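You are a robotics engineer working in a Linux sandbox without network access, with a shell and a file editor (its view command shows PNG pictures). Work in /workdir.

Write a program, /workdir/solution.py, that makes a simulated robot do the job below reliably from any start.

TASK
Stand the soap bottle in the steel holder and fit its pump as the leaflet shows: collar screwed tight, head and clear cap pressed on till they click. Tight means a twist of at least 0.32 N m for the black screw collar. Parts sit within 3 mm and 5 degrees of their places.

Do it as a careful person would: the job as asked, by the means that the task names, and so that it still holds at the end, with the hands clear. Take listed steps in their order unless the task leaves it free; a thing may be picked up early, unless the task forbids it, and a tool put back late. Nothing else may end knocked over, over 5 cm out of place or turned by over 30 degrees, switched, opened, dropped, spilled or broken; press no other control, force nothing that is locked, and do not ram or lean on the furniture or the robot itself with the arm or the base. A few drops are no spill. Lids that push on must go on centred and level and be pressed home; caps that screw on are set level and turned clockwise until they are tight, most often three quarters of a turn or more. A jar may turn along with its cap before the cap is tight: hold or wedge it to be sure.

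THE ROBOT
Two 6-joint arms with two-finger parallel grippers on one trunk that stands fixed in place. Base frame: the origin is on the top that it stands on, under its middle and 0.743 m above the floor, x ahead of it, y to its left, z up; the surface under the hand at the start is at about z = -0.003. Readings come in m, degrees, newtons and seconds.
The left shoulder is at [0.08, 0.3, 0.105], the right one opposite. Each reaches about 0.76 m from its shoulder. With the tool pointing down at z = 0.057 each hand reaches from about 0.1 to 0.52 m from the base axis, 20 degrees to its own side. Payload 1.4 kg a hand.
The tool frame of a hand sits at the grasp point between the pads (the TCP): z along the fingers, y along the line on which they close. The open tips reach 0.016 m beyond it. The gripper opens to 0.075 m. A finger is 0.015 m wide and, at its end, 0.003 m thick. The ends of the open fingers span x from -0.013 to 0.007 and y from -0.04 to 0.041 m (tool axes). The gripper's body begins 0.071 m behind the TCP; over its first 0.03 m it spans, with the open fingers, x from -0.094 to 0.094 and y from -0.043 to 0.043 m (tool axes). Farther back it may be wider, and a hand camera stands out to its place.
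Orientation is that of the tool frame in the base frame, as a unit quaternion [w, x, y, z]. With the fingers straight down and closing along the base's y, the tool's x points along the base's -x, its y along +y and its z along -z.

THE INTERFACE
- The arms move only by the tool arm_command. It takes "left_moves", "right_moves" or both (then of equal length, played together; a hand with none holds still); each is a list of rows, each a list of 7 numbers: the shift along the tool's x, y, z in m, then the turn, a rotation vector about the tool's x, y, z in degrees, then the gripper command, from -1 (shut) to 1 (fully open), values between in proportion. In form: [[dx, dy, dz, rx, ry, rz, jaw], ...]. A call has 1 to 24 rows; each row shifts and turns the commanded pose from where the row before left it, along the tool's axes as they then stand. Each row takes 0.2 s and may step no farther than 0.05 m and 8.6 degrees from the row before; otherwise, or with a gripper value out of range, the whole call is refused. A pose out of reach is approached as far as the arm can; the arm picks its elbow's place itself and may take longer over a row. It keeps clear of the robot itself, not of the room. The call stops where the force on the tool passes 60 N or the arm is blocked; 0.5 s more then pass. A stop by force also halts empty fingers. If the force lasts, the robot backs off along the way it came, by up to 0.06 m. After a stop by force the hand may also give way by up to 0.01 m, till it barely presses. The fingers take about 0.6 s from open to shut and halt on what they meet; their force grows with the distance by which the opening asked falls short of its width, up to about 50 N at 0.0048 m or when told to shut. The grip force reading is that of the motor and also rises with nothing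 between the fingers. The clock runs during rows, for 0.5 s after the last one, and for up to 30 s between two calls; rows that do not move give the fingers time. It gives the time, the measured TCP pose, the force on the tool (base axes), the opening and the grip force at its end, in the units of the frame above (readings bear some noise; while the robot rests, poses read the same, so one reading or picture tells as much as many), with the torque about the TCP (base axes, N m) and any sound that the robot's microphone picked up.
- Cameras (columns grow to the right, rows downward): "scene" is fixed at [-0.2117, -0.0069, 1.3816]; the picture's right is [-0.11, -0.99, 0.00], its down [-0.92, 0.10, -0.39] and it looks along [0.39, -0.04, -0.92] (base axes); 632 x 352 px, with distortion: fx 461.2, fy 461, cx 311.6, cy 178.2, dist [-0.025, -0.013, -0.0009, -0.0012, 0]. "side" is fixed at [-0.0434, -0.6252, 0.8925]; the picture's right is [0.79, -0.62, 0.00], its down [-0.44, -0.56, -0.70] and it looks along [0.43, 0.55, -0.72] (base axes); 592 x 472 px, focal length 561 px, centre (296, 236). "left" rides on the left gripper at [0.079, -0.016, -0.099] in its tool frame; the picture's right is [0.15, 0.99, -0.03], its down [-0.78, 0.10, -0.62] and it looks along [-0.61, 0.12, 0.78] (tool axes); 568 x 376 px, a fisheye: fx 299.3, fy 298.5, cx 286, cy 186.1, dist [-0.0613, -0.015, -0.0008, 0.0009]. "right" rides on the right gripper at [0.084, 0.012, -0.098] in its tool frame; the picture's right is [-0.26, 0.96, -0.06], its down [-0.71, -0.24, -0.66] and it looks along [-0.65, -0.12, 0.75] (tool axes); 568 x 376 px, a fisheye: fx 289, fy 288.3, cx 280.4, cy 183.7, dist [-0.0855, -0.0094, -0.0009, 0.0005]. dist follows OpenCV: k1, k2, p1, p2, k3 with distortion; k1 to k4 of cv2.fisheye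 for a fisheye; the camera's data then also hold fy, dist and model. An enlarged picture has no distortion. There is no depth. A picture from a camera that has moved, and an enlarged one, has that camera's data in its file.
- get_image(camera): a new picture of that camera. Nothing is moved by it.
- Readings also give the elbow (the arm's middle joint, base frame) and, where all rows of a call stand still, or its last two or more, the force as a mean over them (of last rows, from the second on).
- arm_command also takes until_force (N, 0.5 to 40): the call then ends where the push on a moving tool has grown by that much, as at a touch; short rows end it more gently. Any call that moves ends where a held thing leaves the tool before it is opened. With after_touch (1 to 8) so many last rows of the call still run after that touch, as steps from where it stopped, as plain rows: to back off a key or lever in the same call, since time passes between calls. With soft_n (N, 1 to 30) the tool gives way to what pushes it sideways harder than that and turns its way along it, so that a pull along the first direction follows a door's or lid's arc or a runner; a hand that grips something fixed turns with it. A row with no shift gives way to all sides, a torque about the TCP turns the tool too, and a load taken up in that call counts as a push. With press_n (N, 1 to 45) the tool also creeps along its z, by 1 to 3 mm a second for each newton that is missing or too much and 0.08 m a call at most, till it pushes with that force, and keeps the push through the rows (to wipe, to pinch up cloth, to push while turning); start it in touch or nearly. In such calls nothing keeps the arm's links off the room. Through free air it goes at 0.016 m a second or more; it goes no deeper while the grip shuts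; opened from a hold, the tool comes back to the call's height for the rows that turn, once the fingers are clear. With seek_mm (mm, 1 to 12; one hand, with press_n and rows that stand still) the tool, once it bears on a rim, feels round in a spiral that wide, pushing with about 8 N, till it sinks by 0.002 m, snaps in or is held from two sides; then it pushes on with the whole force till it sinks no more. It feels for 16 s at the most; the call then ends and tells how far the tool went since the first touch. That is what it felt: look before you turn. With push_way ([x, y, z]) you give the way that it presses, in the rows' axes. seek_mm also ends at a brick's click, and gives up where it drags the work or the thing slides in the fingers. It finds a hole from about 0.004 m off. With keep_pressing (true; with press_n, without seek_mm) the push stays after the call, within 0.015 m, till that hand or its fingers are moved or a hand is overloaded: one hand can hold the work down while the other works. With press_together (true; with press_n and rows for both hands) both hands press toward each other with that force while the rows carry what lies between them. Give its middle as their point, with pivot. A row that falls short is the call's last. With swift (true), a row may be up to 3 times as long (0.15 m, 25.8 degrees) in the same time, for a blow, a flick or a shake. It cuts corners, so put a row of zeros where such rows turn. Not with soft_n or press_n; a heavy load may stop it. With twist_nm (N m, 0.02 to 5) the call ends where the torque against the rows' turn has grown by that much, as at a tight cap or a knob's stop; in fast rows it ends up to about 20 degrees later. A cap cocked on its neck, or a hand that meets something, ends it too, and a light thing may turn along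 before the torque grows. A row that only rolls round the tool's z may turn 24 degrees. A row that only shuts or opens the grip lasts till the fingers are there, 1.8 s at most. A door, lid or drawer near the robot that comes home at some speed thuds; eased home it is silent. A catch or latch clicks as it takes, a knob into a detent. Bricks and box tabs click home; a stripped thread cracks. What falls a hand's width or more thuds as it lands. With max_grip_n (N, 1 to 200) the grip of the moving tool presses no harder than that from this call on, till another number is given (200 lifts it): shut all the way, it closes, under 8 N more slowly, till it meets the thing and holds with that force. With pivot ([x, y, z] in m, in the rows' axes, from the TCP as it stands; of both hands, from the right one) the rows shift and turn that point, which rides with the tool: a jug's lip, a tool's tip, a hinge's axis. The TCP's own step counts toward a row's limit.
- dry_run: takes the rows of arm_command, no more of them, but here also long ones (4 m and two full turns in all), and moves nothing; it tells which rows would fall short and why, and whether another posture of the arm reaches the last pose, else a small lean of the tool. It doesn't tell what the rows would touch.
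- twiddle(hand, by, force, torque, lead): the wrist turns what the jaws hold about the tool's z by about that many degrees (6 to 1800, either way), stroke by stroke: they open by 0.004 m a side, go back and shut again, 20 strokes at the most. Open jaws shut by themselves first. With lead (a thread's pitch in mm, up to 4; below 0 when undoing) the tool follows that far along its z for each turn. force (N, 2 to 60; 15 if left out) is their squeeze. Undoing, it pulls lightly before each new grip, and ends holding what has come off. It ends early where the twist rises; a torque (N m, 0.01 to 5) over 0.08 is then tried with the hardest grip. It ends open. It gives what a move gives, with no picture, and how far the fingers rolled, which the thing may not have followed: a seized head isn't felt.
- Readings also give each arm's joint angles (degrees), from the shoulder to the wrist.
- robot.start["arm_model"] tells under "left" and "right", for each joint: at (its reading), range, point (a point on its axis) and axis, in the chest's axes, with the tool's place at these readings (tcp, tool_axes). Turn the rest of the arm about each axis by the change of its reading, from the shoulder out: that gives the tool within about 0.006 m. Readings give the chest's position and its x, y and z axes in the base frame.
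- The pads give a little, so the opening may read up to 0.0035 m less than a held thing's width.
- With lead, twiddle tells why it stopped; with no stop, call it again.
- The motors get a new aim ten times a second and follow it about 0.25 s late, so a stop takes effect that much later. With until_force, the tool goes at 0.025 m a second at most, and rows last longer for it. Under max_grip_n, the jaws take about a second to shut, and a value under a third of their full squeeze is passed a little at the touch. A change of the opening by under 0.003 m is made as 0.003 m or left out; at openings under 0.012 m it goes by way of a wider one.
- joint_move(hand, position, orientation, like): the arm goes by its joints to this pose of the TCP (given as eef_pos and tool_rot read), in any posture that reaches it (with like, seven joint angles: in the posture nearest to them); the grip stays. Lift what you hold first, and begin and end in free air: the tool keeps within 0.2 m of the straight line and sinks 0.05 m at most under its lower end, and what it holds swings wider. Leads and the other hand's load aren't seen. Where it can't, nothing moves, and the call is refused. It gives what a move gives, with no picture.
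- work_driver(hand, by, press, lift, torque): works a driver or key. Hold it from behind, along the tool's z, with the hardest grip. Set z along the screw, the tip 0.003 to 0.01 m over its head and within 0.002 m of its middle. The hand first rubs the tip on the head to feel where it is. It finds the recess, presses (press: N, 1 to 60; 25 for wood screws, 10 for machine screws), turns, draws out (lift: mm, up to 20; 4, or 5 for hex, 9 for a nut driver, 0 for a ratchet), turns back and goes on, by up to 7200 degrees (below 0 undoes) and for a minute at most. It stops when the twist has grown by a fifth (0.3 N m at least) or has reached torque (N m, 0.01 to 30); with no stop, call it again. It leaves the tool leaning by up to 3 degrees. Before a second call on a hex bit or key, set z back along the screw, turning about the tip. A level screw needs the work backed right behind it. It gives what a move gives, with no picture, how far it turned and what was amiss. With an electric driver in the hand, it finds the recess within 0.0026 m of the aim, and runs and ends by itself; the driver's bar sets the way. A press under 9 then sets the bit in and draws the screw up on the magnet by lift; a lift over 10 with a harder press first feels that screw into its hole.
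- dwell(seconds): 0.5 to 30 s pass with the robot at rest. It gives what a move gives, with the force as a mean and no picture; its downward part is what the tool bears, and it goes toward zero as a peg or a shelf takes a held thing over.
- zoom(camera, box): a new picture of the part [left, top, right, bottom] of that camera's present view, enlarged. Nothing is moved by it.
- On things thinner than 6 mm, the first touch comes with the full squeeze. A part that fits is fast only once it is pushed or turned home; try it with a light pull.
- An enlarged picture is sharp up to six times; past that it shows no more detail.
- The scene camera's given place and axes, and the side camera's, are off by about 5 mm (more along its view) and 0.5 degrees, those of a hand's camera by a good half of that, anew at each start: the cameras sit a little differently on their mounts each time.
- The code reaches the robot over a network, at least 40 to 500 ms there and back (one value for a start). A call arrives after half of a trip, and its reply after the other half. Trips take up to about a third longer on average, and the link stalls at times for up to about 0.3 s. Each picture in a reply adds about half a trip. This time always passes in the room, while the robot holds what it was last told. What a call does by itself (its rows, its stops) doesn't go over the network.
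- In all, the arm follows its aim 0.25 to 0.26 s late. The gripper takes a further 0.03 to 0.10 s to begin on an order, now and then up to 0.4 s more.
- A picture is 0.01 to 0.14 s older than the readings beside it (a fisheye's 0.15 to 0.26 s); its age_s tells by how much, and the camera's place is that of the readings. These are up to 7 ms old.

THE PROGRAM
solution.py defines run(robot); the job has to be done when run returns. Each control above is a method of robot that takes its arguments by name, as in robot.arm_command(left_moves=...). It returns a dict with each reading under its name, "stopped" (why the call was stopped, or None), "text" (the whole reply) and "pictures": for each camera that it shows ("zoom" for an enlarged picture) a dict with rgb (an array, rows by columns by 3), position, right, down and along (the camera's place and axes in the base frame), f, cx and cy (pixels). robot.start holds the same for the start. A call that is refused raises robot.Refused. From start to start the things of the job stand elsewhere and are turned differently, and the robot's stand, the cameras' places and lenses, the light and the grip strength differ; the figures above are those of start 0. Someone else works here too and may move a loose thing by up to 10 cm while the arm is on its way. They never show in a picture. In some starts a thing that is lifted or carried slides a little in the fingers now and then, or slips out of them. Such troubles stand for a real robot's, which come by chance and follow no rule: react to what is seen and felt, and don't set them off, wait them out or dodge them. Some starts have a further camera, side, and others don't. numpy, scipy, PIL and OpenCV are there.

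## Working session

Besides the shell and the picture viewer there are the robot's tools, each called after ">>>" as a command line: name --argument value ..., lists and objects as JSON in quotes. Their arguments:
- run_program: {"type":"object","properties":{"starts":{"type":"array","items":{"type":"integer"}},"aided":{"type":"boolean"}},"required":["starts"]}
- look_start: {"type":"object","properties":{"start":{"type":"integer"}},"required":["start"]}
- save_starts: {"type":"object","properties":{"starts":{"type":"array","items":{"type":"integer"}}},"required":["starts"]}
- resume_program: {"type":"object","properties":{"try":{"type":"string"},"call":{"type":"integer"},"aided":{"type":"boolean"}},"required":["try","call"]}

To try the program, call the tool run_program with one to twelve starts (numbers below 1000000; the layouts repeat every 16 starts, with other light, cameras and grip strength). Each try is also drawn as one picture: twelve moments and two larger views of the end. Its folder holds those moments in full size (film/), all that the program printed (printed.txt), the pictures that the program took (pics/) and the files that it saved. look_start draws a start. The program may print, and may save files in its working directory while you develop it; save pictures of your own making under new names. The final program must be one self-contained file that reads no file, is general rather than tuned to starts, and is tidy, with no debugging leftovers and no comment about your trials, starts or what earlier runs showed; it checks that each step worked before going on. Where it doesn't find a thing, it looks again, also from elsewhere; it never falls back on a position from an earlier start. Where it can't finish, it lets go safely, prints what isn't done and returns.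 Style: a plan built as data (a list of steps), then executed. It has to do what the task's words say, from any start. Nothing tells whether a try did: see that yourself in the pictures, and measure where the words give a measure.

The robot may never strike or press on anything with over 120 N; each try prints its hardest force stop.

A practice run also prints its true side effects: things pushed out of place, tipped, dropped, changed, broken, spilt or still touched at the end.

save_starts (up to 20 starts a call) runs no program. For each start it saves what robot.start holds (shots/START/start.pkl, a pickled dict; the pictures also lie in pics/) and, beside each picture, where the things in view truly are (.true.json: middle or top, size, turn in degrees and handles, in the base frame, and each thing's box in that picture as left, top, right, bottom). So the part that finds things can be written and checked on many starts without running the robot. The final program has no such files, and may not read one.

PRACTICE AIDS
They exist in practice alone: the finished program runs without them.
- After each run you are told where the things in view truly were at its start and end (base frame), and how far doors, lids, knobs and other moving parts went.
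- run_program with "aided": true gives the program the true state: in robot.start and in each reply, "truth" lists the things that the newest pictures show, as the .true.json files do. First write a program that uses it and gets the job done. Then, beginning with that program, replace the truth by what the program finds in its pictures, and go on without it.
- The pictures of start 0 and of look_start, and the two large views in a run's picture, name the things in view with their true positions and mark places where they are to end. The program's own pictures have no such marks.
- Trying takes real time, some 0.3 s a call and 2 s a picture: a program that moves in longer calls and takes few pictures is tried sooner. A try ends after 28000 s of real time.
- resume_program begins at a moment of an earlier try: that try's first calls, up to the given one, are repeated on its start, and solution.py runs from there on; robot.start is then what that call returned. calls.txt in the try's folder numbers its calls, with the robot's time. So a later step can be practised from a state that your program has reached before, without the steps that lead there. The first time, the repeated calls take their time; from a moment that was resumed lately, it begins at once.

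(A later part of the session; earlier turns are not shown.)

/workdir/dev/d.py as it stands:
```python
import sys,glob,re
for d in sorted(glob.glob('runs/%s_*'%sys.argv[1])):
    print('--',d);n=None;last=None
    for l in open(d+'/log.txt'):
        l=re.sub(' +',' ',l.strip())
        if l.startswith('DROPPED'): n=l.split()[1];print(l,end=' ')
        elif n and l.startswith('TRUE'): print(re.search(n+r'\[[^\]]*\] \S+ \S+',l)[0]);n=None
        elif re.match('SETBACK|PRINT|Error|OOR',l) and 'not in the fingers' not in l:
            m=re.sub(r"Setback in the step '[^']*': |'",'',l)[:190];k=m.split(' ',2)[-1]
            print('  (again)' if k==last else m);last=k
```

>>> run_program --starts '[141,143,144,145,146,147,148,149,156,124]'

```text
start 141: the program ran to its end; ended at 1250 s after 782 calls; force stops 0; side effects: none; picture: runs/068_start141/film.png
truly, at the start (base frame, m): steel holder middle [0.266, 0.004, 0.01], turned -128.0 degrees; hand soap bottle middle [0.265, 0.292, 0.056], turned 135.0 degrees; foaming pump middle [0.323, 0.283, 0.076], turned 116.0 degrees; black screw collar middle [0.268, -0.084, 0.007], turned 178.0 degrees; white pump head middle [0.194, -0.214, 0.012], turned 90.0 degrees; clear cap middle [0.441, -0.21, 0.013], turned -9.0 degrees; bottle board middle [0.28, 0.246, 0.049], turned -88.0 degrees; pump leaflet middle [0.562, -0.222, 0.12], turned -84.0 degrees; cap board middle [0.28, -0.191, -0.002], turned -96.0 degrees
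truly, at the end (base frame, m): steel holder middle [0.266, 0.005, 0.01], turned -128.0 degrees; hand soap bottle middle [0.267, 0.004, 0.059], turned -37.0 degrees; foaming pump middle [0.266, 0.004, 0.084], turned 62.0 degrees; black screw collar middle [0.267, 0.004, 0.114], turned 151.0 degrees; white pump head middle [0.268, 0.006, 0.155], turned 143.0 degrees; clear cap middle [0.267, 0.004, 0.145], turned 46.0 degrees; bottle board middle [0.28, 0.246, 0.049], turned -87.0 degrees; cap board middle [0.28, -0.191, -0.002], turned -96.0 degrees

start 143: the program ran to its end; ended at 1131 s after 771 calls; force stops 0; side effects: none; picture: runs/068_start143/film.png
truly, at the start (base frame, m): steel holder middle [0.257, -0.112, 0.007], turned 40.0 degrees; hand soap bottle middle [0.349, 0.044, 0.054], turned -57.0 degrees; foaming pump middle [0.355, 0.139, 0.074], turned 85.0 degrees; black screw collar middle [0.226, -0.37, 0.012], turned -147.0 degrees; white pump head middle [0.365, -0.327, 0.01], turned -60.0 degrees; clear cap middle [0.282, -0.338, 0.018], turned 117.0 degrees; cap board middle [0.292, -0.356, -0.005], turned -121.0 degrees; bottle board middle [0.315, 0.099, 0.047], turned -83.0 degrees; pump leaflet middle [0.556, -0.461, 0.114], turned -95.0 degrees
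truly, at the end (base frame, m): steel holder middle [0.257, -0.112, 0.007], turned 40.0 degrees; hand soap bottle middle [0.257, -0.112, 0.057], turned -52.0 degrees; foaming pump middle [0.257, -0.113, 0.082], turned 35.0 degrees; black screw collar middle [0.257, -0.112, 0.112], turned -150.0 degrees; white pump head middle [0.255, -0.114, 0.152], turned -52.0 degrees; clear cap middle [0.257, -0.112, 0.144], turned -124.0 degrees; cap board middle [0.292, -0.356, -0.005], turned -121.0 degrees; pump leaflet middle [0.556, -0.461, 0.114], turned -95.0 degrees

start 144: the program ran to its end; ended at 1298 s after 807 calls; force stops 0; side effects: none; picture: runs/068_start144/film.png
truly, at the start (base frame, m): steel holder middle [0.275, -0.044, 0.013], turned 173.0 degrees; hand soap bottle middle [0.352, 0.167, 0.059], turned 123.0 degrees; foaming pump middle [0.367, 0.249, 0.079], turned -65.0 degrees; black screw collar middle [0.41, -0.272, 0.018], turned 59.0 degrees; white pump head middle [0.319, -0.281, 0.016], turned -8.0 degrees; clear cap middle [0.457, -0.186, 0.016], turned 20.0 degrees; bottle board middle [0.325, 0.21, 0.053], turned -85.0 degrees; cap board middle [0.349, -0.264, 0.001], turned -57.0 degrees; pump leaflet middle [0.588, -0.317, 0.132], turned -84.0 degrees
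truly, at the end (base frame, m): steel holder middle [0.275, -0.044, 0.013], turned 173.0 degrees; hand soap bottle middle [0.275, -0.044, 0.062], turned 82.0 degrees; foaming pump middle [0.275, -0.044, 0.087], turned -116.0 degrees; black screw collar middle [0.275, -0.044, 0.117], turned 98.0 degrees; white pump head middle [0.275, -0.046, 0.157], turned -8.0 degrees; clear cap middle [0.275, -0.044, 0.148], turned -30.0 degrees; cap board middle [0.349, -0.264, 0.001], turned -57.0 degrees; bottle board middle [0.326, 0.211, 0.053], turned -84.0 degrees

start 145: the program ran to its end; ended at 1058 s after 682 calls; force stops 0; side effects: none; picture: runs/068_start145/film.png
truly, at the start (base frame, m): steel holder middle [0.336, -0.064, 0.015], turned -175.0 degrees; hand soap bottle middle [0.396, 0.092, 0.06], turned -167.0 degrees; foaming pump middle [0.414, 0.184, 0.08], turned 6.0 degrees; black screw collar middle [0.387, -0.196, 0.02], turned 173.0 degrees; white pump head middle [0.217, -0.164, 0.01], turned -117.0 degrees; clear cap middle [0.258, -0.29, 0.026], turned 170.0 degrees; cap board middle [0.339, -0.243, 0.003], turned -95.0 degrees; bottle board middle [0.37, 0.152, 0.054], turned -92.0 degrees; pump leaflet middle [0.55, -0.424, 0.126], turned -87.0 degrees
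truly, at the end (base frame, m): steel holder middle [0.335, -0.065, 0.015], turned -179.0 degrees; hand soap bottle middle [0.334, -0.066, 0.063], turned -179.0 degrees; foaming pump middle [0.334, -0.066, 0.087], turned -43.0 degrees; black screw collar middle [0.334, -0.066, 0.116], turned 78.0 degrees; white pump head middle [0.331, -0.066, 0.155], turned -91.0 degrees; clear cap middle [0.334, -0.066, 0.147], turned -141.0 degrees; cap board middle [0.339, -0.243, 0.003], turned -95.0 degrees; pump leaflet middle [0.55, -0.424, 0.126], turned -87.0 degrees; bottle board middle [0.37, 0.151, 0.054], turned -92.0 degrees

start 146: the program ran to its end; ended at 981 s after 719 calls; force stops 0; side effects: none; picture: runs/068_start146/film.png
truly, at the start (base frame, m): steel holder middle [0.351, -0.006, 0.006], turned -74.0 degrees; hand soap bottle middle [0.336, 0.203, 0.05], turned 54.0 degrees; foaming pump middle [0.416, 0.17, 0.069], turned -89.0 degrees; black screw collar middle [0.237, -0.155, 0.007], turned -178.0 degrees; white pump head middle [0.324, -0.214, 0.009], turned 141.0 degrees; clear cap middle [0.194, -0.177, 0.009], turned 75.0 degrees; cap board middle [0.293, -0.261, -0.005], turned -121.0 degrees; bottle board middle [0.369, 0.145, 0.044], turned -100.0 degrees; pump leaflet middle [0.563, -0.413, 0.114], turned -98.0 degrees
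truly, at the end (base frame, m): steel holder middle [0.352, -0.006, 0.006], turned -74.0 degrees; hand soap bottle middle [0.352, -0.007, 0.052], turned 16.0 degrees; foaming pump middle [0.352, -0.006, 0.076], turned -106.0 degrees; black screw collar middle [0.352, -0.007, 0.104], turned 161.0 degrees; white pump head middle [0.355, -0.005, 0.142], turned 108.0 degrees; clear cap middle [0.352, -0.007, 0.134], turned 178.0 degrees; cap board middle [0.293, -0.261, -0.005], turned -121.0 degrees; pump leaflet middle [0.563, -0.413, 0.114], turned -98.0 degrees; bottle board middle [0.369, 0.145, 0.044], turned -100.0 degrees

start 147: the program ran to its end; ended at 1269 s after 768 calls; force stops 0; side effects: none; picture: runs/068_start147/film.png
truly, at the start (base frame, m): steel holder middle [0.347, -0.025, 0.01], turned -172.0 degrees; hand soap bottle middle [0.398, 0.126, 0.054], turned -74.0 degrees; foaming pump middle [0.379, 0.215, 0.074], turned -2.0 degrees; black screw collar middle [0.324, -0.324, 0.014], turned -112.0 degrees; white pump head middle [0.385, -0.223, 0.004], turned 1.0 degrees; clear cap middle [0.188, -0.305, 0.012], turned 0.0 degrees; pump leaflet middle [0.533, -0.291, 0.135], turned -95.0 degrees; bottle board middle [0.336, 0.181, 0.048], turned -89.0 degrees; cap board middle [0.31, -0.314, -0.002], turned -89.0 degrees
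truly, at the end (base frame, m): steel holder middle [0.346, -0.025, 0.01], turned -172.0 degrees; hand soap bottle middle [0.346, -0.025, 0.057], turned -172.0 degrees; foaming pump middle [0.347, -0.026, 0.081], turned -53.0 degrees; black screw collar middle [0.346, -0.025, 0.11], turned 10.0 degrees; white pump head middle [0.346, -0.023, 0.149], turned -174.0 degrees; clear cap middle [0.346, -0.025, 0.14], turned -130.0 degrees; cap board middle [0.31, -0.314, -0.002], turned -89.0 degrees; bottle board middle [0.336, 0.182, 0.048], turned -89.0 degrees; pump leaflet middle [0.533, -0.291, 0.135], turned -95.0 degrees

start 148: the program ran to its end; ended at 1093 s after 768 calls; force stops 0; side effects: none; picture: runs/068_start148/film.png
truly, at the start (base frame, m): steel holder middle [0.254, -0.098, 0.007], turned -3.0 degrees; hand soap bottle middle [0.34, 0.076, 0.052], turned -168.0 degrees; foaming pump middle [0.287, 0.14, 0.071], turned 82.0 degrees; black screw collar middle [0.253, -0.311, 0.012], turned -106.0 degrees; white pump head middle [0.283, -0.347, 0.01], turned 135.0 degrees; clear cap middle [0.34, -0.309, 0.018], turned 85.0 degrees; pump leaflet middle [0.507, -0.356, 0.128], turned -91.0 degrees; cap board middle [0.282, -0.344, -0.005], turned -91.0 degrees; bottle board middle [0.259, 0.093, 0.045], turned -68.0 degrees
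truly, at the end (base frame, m): steel holder middle [0.254, -0.098, 0.007], turned -3.0 degrees; hand soap bottle middle [0.253, -0.099, 0.055], turned -93.0 degrees; foaming pump middle [0.253, -0.098, 0.079], turned 47.0 degrees; black screw collar middle [0.253, -0.099, 0.107], turned -87.0 degrees; white pump head middle [0.253, -0.096, 0.146], turned 175.0 degrees; clear cap middle [0.253, -0.099, 0.138], turned -122.0 degrees; cap board middle [0.282, -0.344, -0.005], turned -91.0 degrees; pump leaflet middle [0.507, -0.356, 0.128], turned -91.0 degrees; bottle board middle [0.259, 0.094, 0.045], turned -68.0 degrees

start 149: the program ran to its end; ended at 1240 s after 763 calls; force stops 0; side effects: none; picture: runs/068_start149/film.png
truly, at the start (base frame, m): steel holder middle [0.269, -0.022, 0.01], turned -45.0 degrees; hand soap bottle middle [0.317, 0.114, 0.055], turned 4.0 degrees; foaming pump middle [0.371, 0.209, 0.075], turned -115.0 degrees; black screw collar middle [0.221, -0.213, 0.015], turned -38.0 degrees; white pump head middle [0.294, -0.299, 0.012], turned 9.0 degrees; clear cap middle [0.317, -0.22, 0.021], turned -17.0 degrees; pump leaflet middle [0.509, -0.394, 0.131], turned -82.0 degrees; bottle board middle [0.325, 0.178, 0.049], turned -93.0 degrees; cap board middle [0.271, -0.274, -0.002], turned -100.0 degrees
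truly, at the end (base frame, m): steel holder middle [0.269, -0.022, 0.01], turned -45.0 degrees; hand soap bottle middle [0.269, -0.023, 0.058], turned -45.0 degrees; foaming pump middle [0.269, -0.023, 0.083], turned -161.0 degrees; black screw collar middle [0.269, -0.023, 0.112], turned -16.0 degrees; white pump head middle [0.27, -0.021, 0.152], turned 135.0 degrees; clear cap middle [0.269, -0.023, 0.143], turned 43.0 degrees; cap board middle [0.271, -0.274, -0.002], turned -100.0 degrees; pump leaflet middle [0.509, -0.394, 0.131], turned -82.0 degrees; bottle board middle [0.324, 0.178, 0.049], turned -93.0 degrees

start 156: the program ran to its end; ended at 1209 s after 781 calls; force stops 0; side effects: none; picture: runs/068_start156/film.png
truly, at the start (base frame, m): steel holder middle [0.32, 0.05, 0.008], turned -9.0 degrees; hand soap bottle middle [0.285, 0.15, 0.054], turned 38.0 degrees; foaming pump middle [0.335, 0.276, 0.074], turned 55.0 degrees; black screw collar middle [0.339, -0.227, 0.013], turned -164.0 degrees; white pump head middle [0.292, -0.081, 0.003], turned -144.0 degrees; clear cap middle [0.397, -0.163, 0.011], turned 165.0 degrees; pump leaflet middle [0.512, -0.33, 0.135], turned -93.0 degrees; bottle board middle [0.305, 0.229, 0.047], turned -70.0 degrees; cap board middle [0.272, -0.218, -0.004], turned -130.0 degrees
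truly, at the end (base frame, m): steel holder middle [0.32, 0.05, 0.008], turned -10.0 degrees; hand soap bottle middle [0.321, 0.05, 0.057], turned 80.0 degrees; foaming pump middle [0.32, 0.05, 0.082], turned 22.0 degrees; black screw collar middle [0.321, 0.05, 0.112], turned 100.0 degrees; white pump head middle [0.32, 0.047, 0.152], turned -11.0 degrees; clear cap middle [0.321, 0.05, 0.143], turned 68.0 degrees; bottle board middle [0.305, 0.229, 0.047], turned -70.0 degrees; cap board middle [0.271, -0.218, -0.004], turned -130.0 degrees; pump leaflet middle [0.512, -0.33, 0.135], turned -93.0 degrees

start 124: the program ran to its end; ended at 1120 s after 707 calls; force stops 0; side effects: none; picture: runs/068_start124/film.png
truly, at the start (base frame, m): steel holder middle [0.32, 0.05, 0.008], turned -9.0 degrees; hand soap bottle middle [0.285, 0.15, 0.054], turned 38.0 degrees; foaming pump middle [0.335, 0.276, 0.074], turned 55.0 degrees; black screw collar middle [0.339, -0.227, 0.013], turned -164.0 degrees; white pump head middle [0.292, -0.081, 0.003], turned -144.0 degrees; clear cap middle [0.396, -0.162, 0.011], turned 162.0 degrees; pump leaflet middle [0.512, -0.33, 0.135], turned -93.0 degrees; bottle board middle [0.305, 0.229, 0.047], turned -70.0 degrees; cap board middle [0.272, -0.218, -0.004], turned -130.0 degrees
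truly, at the end (base frame, m): steel holder middle [0.32, 0.05, 0.008], turned -9.0 degrees; hand soap bottle middle [0.32, 0.049, 0.057], turned 81.0 degrees; foaming pump middle [0.32, 0.049, 0.082], turned 19.0 degrees; black screw collar middle [0.32, 0.049, 0.112], turned 92.0 degrees; white pump head middle [0.32, 0.046, 0.152], turned -9.0 degrees; clear cap middle [0.32, 0.049, 0.143], turned 91.0 degrees; bottle board middle [0.305, 0.229, 0.047], turned -70.0 degrees; cap board middle [0.272, -0.218, -0.004], turned -130.0 degrees; pump leaflet middle [0.512, -0.33, 0.135], turned -93.0 degrees
```

```bash
cd /workdir && python3 dev/d.py 068
```

```text
-- runs/068_start124
PRINT 707 The bottle stands in its holder with pump, collar, head and cap fitted. []
-- runs/068_start141
SETBACK 261 the collar isnt seen where it should be. [set_on, fetch, pick, measure]
PRINT 782 The bottle stands in its holder with pump, collar, head and cap fitted. []
-- runs/068_start143
SETBACK 586 the head isnt seen where it should be. [set_on, fetch, pick, measure]
PRINT 771 The bottle stands in its holder with pump, collar, head and cap fitted. []
-- runs/068_start144
PRINT 807 The bottle stands in its holder with pump, collar, head and cap fitted. []
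-- runs/068_start145
PRINT 682 The bottle stands in its holder with pump, collar, head and cap fitted. []
-- runs/068_start146
PRINT 719 The bottle stands in its holder with pump, collar, head and cap fitted. []
-- runs/068_start147
PRINT 768 The bottle stands in its holder with pump, collar, head and cap fitted. []
-- runs/068_start148
SETBACK 124 the bottle has slipped. [set_on, bring, travel, follow, play]
PRINT 768 The bottle stands in its holder with pump, collar, head and cap fitted. []
-- runs/068_start149
PRINT 763 The bottle stands in its holder with pump, collar, head and cap fitted. []
-- runs/068_start156
SETBACK 257 the collar isnt seen where it should be. [set_on, fetch, pick, measure]
PRINT 781 The bottle stands in its holder with pump, collar, head and cap fitted. []
```

```bash
cd /workdir && cat build.sh && ls && ls data | head -50 && wc -l src/*.py
```

```text
#!/bin/sh
# concatenates src/*.py (and any experiment files given) into solution.py
cd /workdir; python3 - "$@" <<'PY'
import sys,glob
parts=[open(f).read().strip('\n') for f in sorted(glob.glob('src/*.py'))]
open('dev/lib.py','w').write('\n\n\n'.join(parts)+'\n')
open('solution.py','w').write('\n\n\n'.join(parts+[open(f).read().strip('\n') for f in sys.argv[1:]])+'\n')
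PY
python3 -m py_compile solution.py
__pycache__
build.sh
data
dev
pics
runs
shots
solution.py
src
start0
v
acc0.pkl
acc1.pkl
cap
capfit0.pkl
capfit1.pkl
capprof.pkl
hyp0.pkl
hyp1.pkl
scenecams.pkl
solution_063.py
src_run059
survey0.pkl
survey1.pkl
survey10.pkl
survey11.pkl
survey12.pkl
survey13.pkl
survey14.pkl
survey15.pkl
survey2.pkl
survey3.pkl
survey4.pkl
survey5.pkl
survey6.pkl
survey7.pkl
survey8.pkl
survey9.pkl
    21 src/00_head.py
   105 src/10_geom.py
   166 src/30_view.py
   249 src/40_shape.py
   110 src/50_fit.py
   258 src/55_arm.py
   160 src/60_things.py
   217 src/70_bench.py
   140 src/75_survey.py
    94 src/80_calib.py
   201 src/82_inspect.py
   260 src/85_grasp.py
   276 src/88_fitting.py
    57 src/95_plan.py
  2314 total
```

```bash
cd /workdir && ./build.sh && awk 'length>110' solution.py | wc -l && wc -l solution.py && grep -n -i -E "pickle|open\(|imwrite|dbg|truth|debug|run 0|start [0-9]" solution.py; cp solution.py data/solution_069.py
```

```text
0
2340 solution.py
```

```bash
cd /workdir && cat src/00_head.py src/95_plan.py src/88_fitting.py
```

```text
"""Stands the soap bottle in the steel holder and fits pump, collar, head and clear cap."""
import contextlib
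import functools
import heapq
import itertools
import math
from collections import namedtuple

import cv2
import numpy as np
from numpy.linalg import inv, norm
from scipy.spatial import ConvexHull
from scipy.spatial.transform import Rotation

MM = 0.001
DEG = math.pi / 180
UP = np.array([0.0, 0.0, 1.0])


class Setback(Exception):
    """A step did not work; it may be tried again."""
# ---------------------------------------------------------------- the plan

def raise_hands(bench):
    """Lifts both hands straight up, clear of whatever stands beside them."""
    for arm, height in itertools.product(bench.arms, (0.15, 0.21)):
        if arm.tool[2, 3] < height - 0.01:
            arm.rise(height - arm.tool[2, 3])


Step = namedtuple("Step", "aim action parts")
PLAN = [
    Step("raise the hands", raise_hands, []),
    Step("find the things on the table", survey, []),
    Step("measure the arms by their cameras", calibrate, []),
    Step("find the clear cap", locate, ["cap"]),
    Step("find the head", locate, ["head"]),
    Step("find the collar", locate, ["collar"]),
    Step("stand the bottle in the holder", set_on, ["bottle"]),
    Step("put the pump into the bottle", set_on, ["pump"]),
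    Step("set the collar on the neck", set_on, ["collar"]),
    Step("screw the collar tight", screw_tight, ["collar"]),
    Step("see how the holder stands now", locate_stack, []),
    Step("set the head on the pump", set_on, ["head"]),
    Step("press the head till it clicks", press_on, ["head"]),
    Step("set the clear cap on the collar", set_on, ["cap"]),
    Step("press the clear cap till it clicks", press_on, ["cap"]),
]
TRIES = 8


def carry_out(bench, step):
    """Tries a step till it has worked; after each setback the hands are freed. False if it never does."""
    troubles = Setback, bench.robot.Refused, ValueError, cv2.error
    for arm in bench.arms:
        arm.mishaps.clear()
    for attempt in range(TRIES):
        try:
            if attempt:
                stand_down(bench)
                if step.parts:
                    locate_stack(bench)
            step.action(bench, *(bench.things[name] for name in step.parts))
            return True
        except troubles as trouble:
            print(f"Setback in the step '{step.aim}': {trouble}.")
    with contextlib.suppress(*troubles):
        stand_down(bench)
    return False


def run(robot):
    bench = Bench(robot)
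    for number, step in enumerate(PLAN):
        if not carry_out(bench, step):
            print("Not done: " + "; ".join(step.aim for step in PLAN[number:]) + ".")
            return
    print("The bottle stands in its holder with pump, collar, head and cap fitted.")
# ---------------------------------------------------------------- putting the parts together

TIP = np.array([7, 0, 16]) * MM  # the corner of the fingers that leads when the hand leans
TIGHT = 0.46  # N m by which the twist is made to grow; the collar needs 0.32
PRESS = 48  # N, the hardest push on a part that is to click
HOLD = 28  # N, the push that keeps the holder from turning
THREAD_LEAN = 14 * DEG  # with this lean the wrist stays over the collar while the hand turns


def misfit(bench, part, height):
    """How far a part is beside and above its place at a height, its tilt, and its spin off square."""
    square = seat_pose(bench, part, height, 0)
    off = place(part.pose) - place(square)
    spin = wrap(heading(axis(inv(square) @ part.pose, 0)), 90 * DEG) * (part.seat.period == 90)
    return norm(off[:2]), off[2], part.tilt, spin


def watch(bench, arm, point, tools):
    """Brings the other hand's camera to bear on a point at which an arm works: the arms that see it."""
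    helper = bench.other(arm)
    own = heading(point - place(arm.tool @ arm.mount))

    def cost(sight):
        return (abs(angle_between(sight, -UP) - 65 * DEG)
                + 0.5 * abs(abs(wrap(heading(sight) - own)) - 90 * DEG))
    swept = [body for tool in tools for body in arm.bodies(arm.needed(tool), arm.WIDEST)]
    return [arm, helper] if bench.look_from(helper, point, (0.24, 0.3, 0.37, 0.19), cost, swept) else [arm]


def line_up(bench, arms, part, height, within):
    """Brings a held part onto its base's axis at a height, upright and square."""
    arm = arms[0]
    for _ in range(5):
        beside, above, tilt, spin = misfit(bench, part, height)
        if beside < within and abs(above) < 2.5 * MM and max(tilt, abs(spin)) < 1.5 * DEG:
            return
        goal = at(place(seat_pose(bench, part, height, 0)),
                  turn_z(-spin) @ align(axis(part.pose), UP) @ part.pose) @ inv(arm.hold)
        if norm(place(goal) - place(arm.tool)) > 3 * MM or max(tilt, abs(spin)) > 3 * DEG:
            arm.line(goal)
        arm.settle(goal, place(arm.hold), 0.5 * within, 6)
        measure(bench, arms, part, 2, bench.stack)
    if misfit(bench, part, height)[0] > 2 * within:
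        raise Setback(f"the {part.name} can't be lined up")


def lower(bench, arms, part):
    """Lowers a lined-up part till it rests; where it catches, it is lifted and lined up anew."""
    arm, seat = arms[0], part.seat
    for _ in range(8):
        before = misfit(bench, part, seat.rest)[1]
        arm.line(shift(z=-before) @ arm.tool, 2 * MM, free=False)
        arm.push(place(arm.tool @ arm.hold), 3)
        measure(bench, arms, part, 2, bench.stack)
        beside, above, *_ = misfit(bench, part, seat.rest)
        if above < 2 * MM and beside < 3 * MM:
            return
        if above > before - MM or beside > 2.5 * MM:
            arm.line(shift(z=-misfit(bench, part, seat.stops[-1])[1]) @ arm.tool)
            measure(bench, arms, part, 2, bench.stack)
            line_up(bench, arms, part, seat.stops[-1], MM)
    raise Setback(f"the {part.name} doesn't go in")


def square_up(bench, arms, part):
    """Twists a gripped part in its seat till it is square with the bottle, which may turn along at first."""
    arm = arms[0]
    for _ in range(4):
        measure(bench, arms, part, 2, bench.stack)
        spin = misfit(bench, part, 0)[3]
        if abs(spin) < 1.8 * DEG:
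            break
        arm.line(about(place(part.pose), turn_z(-spin)) @ arm.tool, free=False)


def confirm(bench, arms, part, low, high):
    """Looks whether a part sits straight, between two heights; if so, it is part of the stack."""
    below = [thing for thing in bench.stack if thing is not part]
    measure(bench, arms, part, 3, below)
    beside, above, tilt, spin = misfit(bench, part, low)
    askew = 0 if part.stuck else max(tilt, abs(spin))
    if beside > 2.6 * MM or not -1.5 < above / MM < high - low + 1.5 or askew > 4.7 * DEG:
        raise Setback(f"the {part.name} sits {beside / MM:.1f} mm aside, {above / MM:.1f} mm high "
                      f"and {max(tilt, abs(spin)) / DEG:.0f} degrees off")
    part.pose = at(place(part.pose), align(axis(part.pose), UP) @ part.pose)
    bench.stack = [*below, part]
    bench.park(*bench.arms)


def onlookers(bench, point):
    """Brings both hands' cameras to bear on a point: the arms that see it."""
    arms = [arm for other in bench.arms for arm in watch(bench, other, point, [])[1:]]
    if not arms:
        raise Setback("no hand can look at the bottle")
    return arms


def bring(bench, arm, part):
    """Carries a part to above its seat, if it can be so that the other hand sees it too: the arms that do."""
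    arms, lift = [], (part.seat.stops[0] - part.seat.rest) * MM * bench.scale
    for _, low in itertools.islice(distinct(ways_to_seat(bench, arm, part, arm.hold, 2 * DEG), 99, 25), 4):
        bench.travel(arm, arm.needed(shift(z=lift) @ low))
        arms = watch(bench, arm, bench.stack[-1].top, [low])
        if len(arms) == 2:
            break
    if not arms:
        raise Setback(f"the {part.name} can't be seated as it is held")
    return arms


def set_on(bench, part):
    """Fetches a part, lowers it into its seat under the eyes of both hands, and lets it go there."""
    seat = part.seat
    locate(bench, part)
    if misfit(bench, part, seat.rest)[0] < 6 * MM:  # it is there already, and may sit as it should
        try:
            return confirm(bench, onlookers(bench, part.middle()), part, seat.home, seat.rest)
        except Setback:
            if part.stuck:
                raise
    arm = fetch(bench, part)
    arms = bring(bench, arm, part)
    measure(bench, arms, part, 4, bench.stack)
    for height in seat.stops:
        line_up(bench, arms, part, height, (3 if height == seat.stops[0] else 1) * MM)
    lower(bench, arms, part)
    if not part.clicked:
        part.stuck = seat.push > 10
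        arm.push(place(part.pose), seat.push)
    arm.relax()
    if part.clicked:
        arm.hold = inv(arm.tool) @ shift(z=-misfit(bench, part, seat.home)[1]) @ part.pose
    if part.stuck and seat.period == 90:
        square_up(bench, arms, part)
    let_go(arm, min((seat.stops[0] - seat.rest) * MM, 0.04))
    return confirm(bench, arms, part, seat.home, seat.rest)


def press_on(bench, part):
    """Presses on the top of a part with the fingertips till it clicks."""
    if part.clicked:
        return
    gap = 0.5 * part.width - 5 * MM
    for arm in bench.nearest_first(part.top):
        options = [(0, hand_pose(part.top, arm.bearing(part.top) + swing * DEG, lean * DEG) @ shift(*-TIP))
                   for swing in range(-60, 61, 20) for lean in range(6, 40, 3)]
        _, tool = next(choices(bench, arm, options, 0.025, gap, [part, bench.stack[-2]], push=PRESS), NO_WAY)
        if tool is not None:
            break
    else:
        raise Setback(f"no hand can reach the top of the {part.name}")
    bench.travel(arm, arm.needed(shift(z=0.025) @ tool))
    arms = watch(bench, arm, part.middle(), [tool])
    arm.grip(gap)
    for height in (8 * MM, 3 * MM):
        measure(bench, arms, part, 2, bench.stack[:-1])
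        tool = shift(*part.top + height * UP - apply(tool, TIP)) @ tool
        arm.line(tool)
    arm.settle(tool, TIP)
    arm.line(shift(z=-3 * MM) @ tool, free=False)
    part.clicked = arm.push(part.top, PRESS)
    arm.relax()
    arm.line(shift(z=0.015) @ tool)
    part.pose = shift(z=-misfit(bench, part, part.seat.home)[1]) @ part.pose
    confirm(bench, arms, part, part.seat.home, part.seat.home - (not part.clicked))


def thread_arc(bench, arm, collar, avoid):
    """The longest run of headings, clockwise, through which a hand can turn the collar."""
    obstacles = bench.obstacles(arm, bench.stack) + avoid
    point, opening = collar.on_axis(collar.grip.heights[0]), collar.width + CLEARANCE

    def usable(facing):
        low, high = (arm.joints(pads_at(point + up * UP, facing, THREAD_LEAN), 3 * DEG)
                     for up in (-0.01, 0.01))
        return low is not None and high is not None and bench.room(arm, low, obstacles, opening) > 0.012
    facings = arm.bearing(point) + np.arange(90, -91, -6) * DEG
    return max((list(run) for good, run in itertools.groupby(facings, usable) if good), key=len, default=[])


def braces(bench, arm):
    """Ways to press the holder down with shut fingers whose edge lies against a corner of the bottle.

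    For each: about the twist that it can take, the tool pose, and the pose from which it is approached.
    """
    edges = {-90: [(7, 0, 16), (7, 0, -30)], 90: [(-5, 0, 16), (-48, 0, -30)]}
    for side, skew in itertools.product(range(0, 360, 90), np.array([3, 13, 24, 35, 46]) * DEG):
        frame = bench.stack[1].body().frame @ turn_z(side * DEG + skew)
        corner = apply(turn_z(-skew), [-18.6, 18.6, 0])
        tip = np.array([math.sqrt(45 ** 2 - (corner[1] + 10) ** 2), corner[1] + 4.3, 23.5])
        for (roll, (front, back)), lean in itertools.product(edges.items(), (50, 58, 66)):
            tool = hand_pose(UP, 0, lean * DEG, roll * DEG)
            facing = heading(axis(frame, 0)) - heading(apply(tool, front) - apply(tool, back))
            tool = at(apply(frame, tip * MM), turn_z(facing) @ tool) @ shift(*np.multiply(front, -MM))
            before = shift(*0.02 * UP + 0.015 * axis(frame, 1)) @ tool
            if (arm.joints(before) is not None
                    and any(choices(bench, arm, [(0, tool)], 0.025, 0, bench.stack))):
                q = arm.joints(tool)
                force = min(0.8 * arm.strength(q, apply(tool, TIP * UP)), HOLD) / (1 + 0.3 * arm.distrust(q))
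                yield 0.4 * force * (tip[0] - corner[0] + 30) * MM, tool, before


def plan_screwing(bench, collar):
    """The arm that turns, its run of headings, and the other hand's poses on and over the holder."""
    found = []
    for arm, helper in itertools.permutations(bench.arms):
        for twist, tool, before in braces(bench, helper):
            arc = thread_arc(bench, arm, collar, helper.bodies(helper.needed(tool), 0))
            if len(arc) > 7:
                found.append((len(arc) * min(twist, 0.8) ** 4, arm, arc, tool, before))
    for _, arm, arc, tool, before in best_first(found):
        helper = bench.other(arm)
        if bench.route(helper, helper.q, helper.needed(before), winding=True):
            return arm, arc, tool, before
    raise Setback("the hands can't get at the collar and the holder together")


def stroke(arm, centre, angle, readings):
    """Turns what the hand grips clockwise by up to an angle, ever more gently; True if it is tight.

    The twist is counted from the usual one among the readings, which is mostly the joints' friction.
    """
    start, turned, strained = arm.tool, 0.0, []
    usual, twist = min(np.median(readings), 0.25), 0.0
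    while turned < angle and twist < TIGHT:
        step = np.clip((TIGHT + usual - readings[-1]) / 0.055, 2, 9 if turned else 5) * DEG
        arm.follow([arm.needed(about(centre, turn_z(-turned - step * share)) @ start) for share in (0.5, 1)],
                   free=False)
        turned, twist = turned + step, arm.torque[2] - usual
        readings.append(arm.torque[2])
        strained += [twist] * int(twist > 0.2)
        if len(strained) > 10:
            if np.median(strained[-5:]) < 0.35:
                raise Setback("the holder turns along with the collar")
            return True
    return twist >= TIGHT


def screw_tight(bench, collar):
    """Turns the collar till two strokes running find it tight; the other hand holds the holder down."""
    for arm in bench.arms:
        arm.grip(0)
    arm, arc, on_holder, over_holder = plan_screwing(bench, collar)
    helper = bench.other(arm)

    def on_collar(facing):
        return pads_at(collar.on_axis(collar.grip.heights[0]), facing, THREAD_LEAN)
    bench.travel(helper, helper.needed(over_holder))
    point = bench.stack[0].top
    helper.drift = correct(bench.view(helper, point, 0.06, bench.stack), bench.stack, point) @ helper.drift
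    helper.line(shift(z=3 * MM) @ on_holder)
    helper.settle(shift(z=3 * MM) @ on_holder, TIP, 1.5 * MM, 4)
    helper.line(shift(z=-3 * MM) @ on_holder, free=False)
    helper.push(apply(helper.tool, TIP * UP), HOLD)
    arm.grip(collar.width + CLEARANCE)
    bench.travel(arm, arm.needed(arm.above(on_collar(np.median(arc)), 0.045)))
    measure(bench, [arm], collar, 1, bench.stack[:-1])
    arm.line(on_collar(np.median(arc)))
    readings, tight = [0.12], 0
    for _ in range(int(2000 * DEG / (arc[0] - arc[-1]))):
        here = np.argmin(np.abs(wrap(np.array(arc) - heading(axis(arm.tool)))))
        arm.follow([arm.needed(on_collar(facing)) for facing in arc[here::-1]])
        measure(bench, [arm], collar, 1, bench.stack[:-1])
        arm.settle(on_collar(arc[0]), PADS, MM, 5)
        arm.grip(0)
        tight = tight + 1 if stroke(arm, collar.middle(), arc[0] - arc[-1] - 6 * DEG, readings) else 0
        arm.relax()
        arm.grip(collar.width + CLEARANCE)
        if tight == 2:
            break
    arm.rise(0.045)
    helper.relax()
    helper.line(over_holder)
    if tight < 2:
        raise Setback("the collar turns without getting tight")
    confirm(bench, [arm], collar, collar.seat.home, collar.seat.home)
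```

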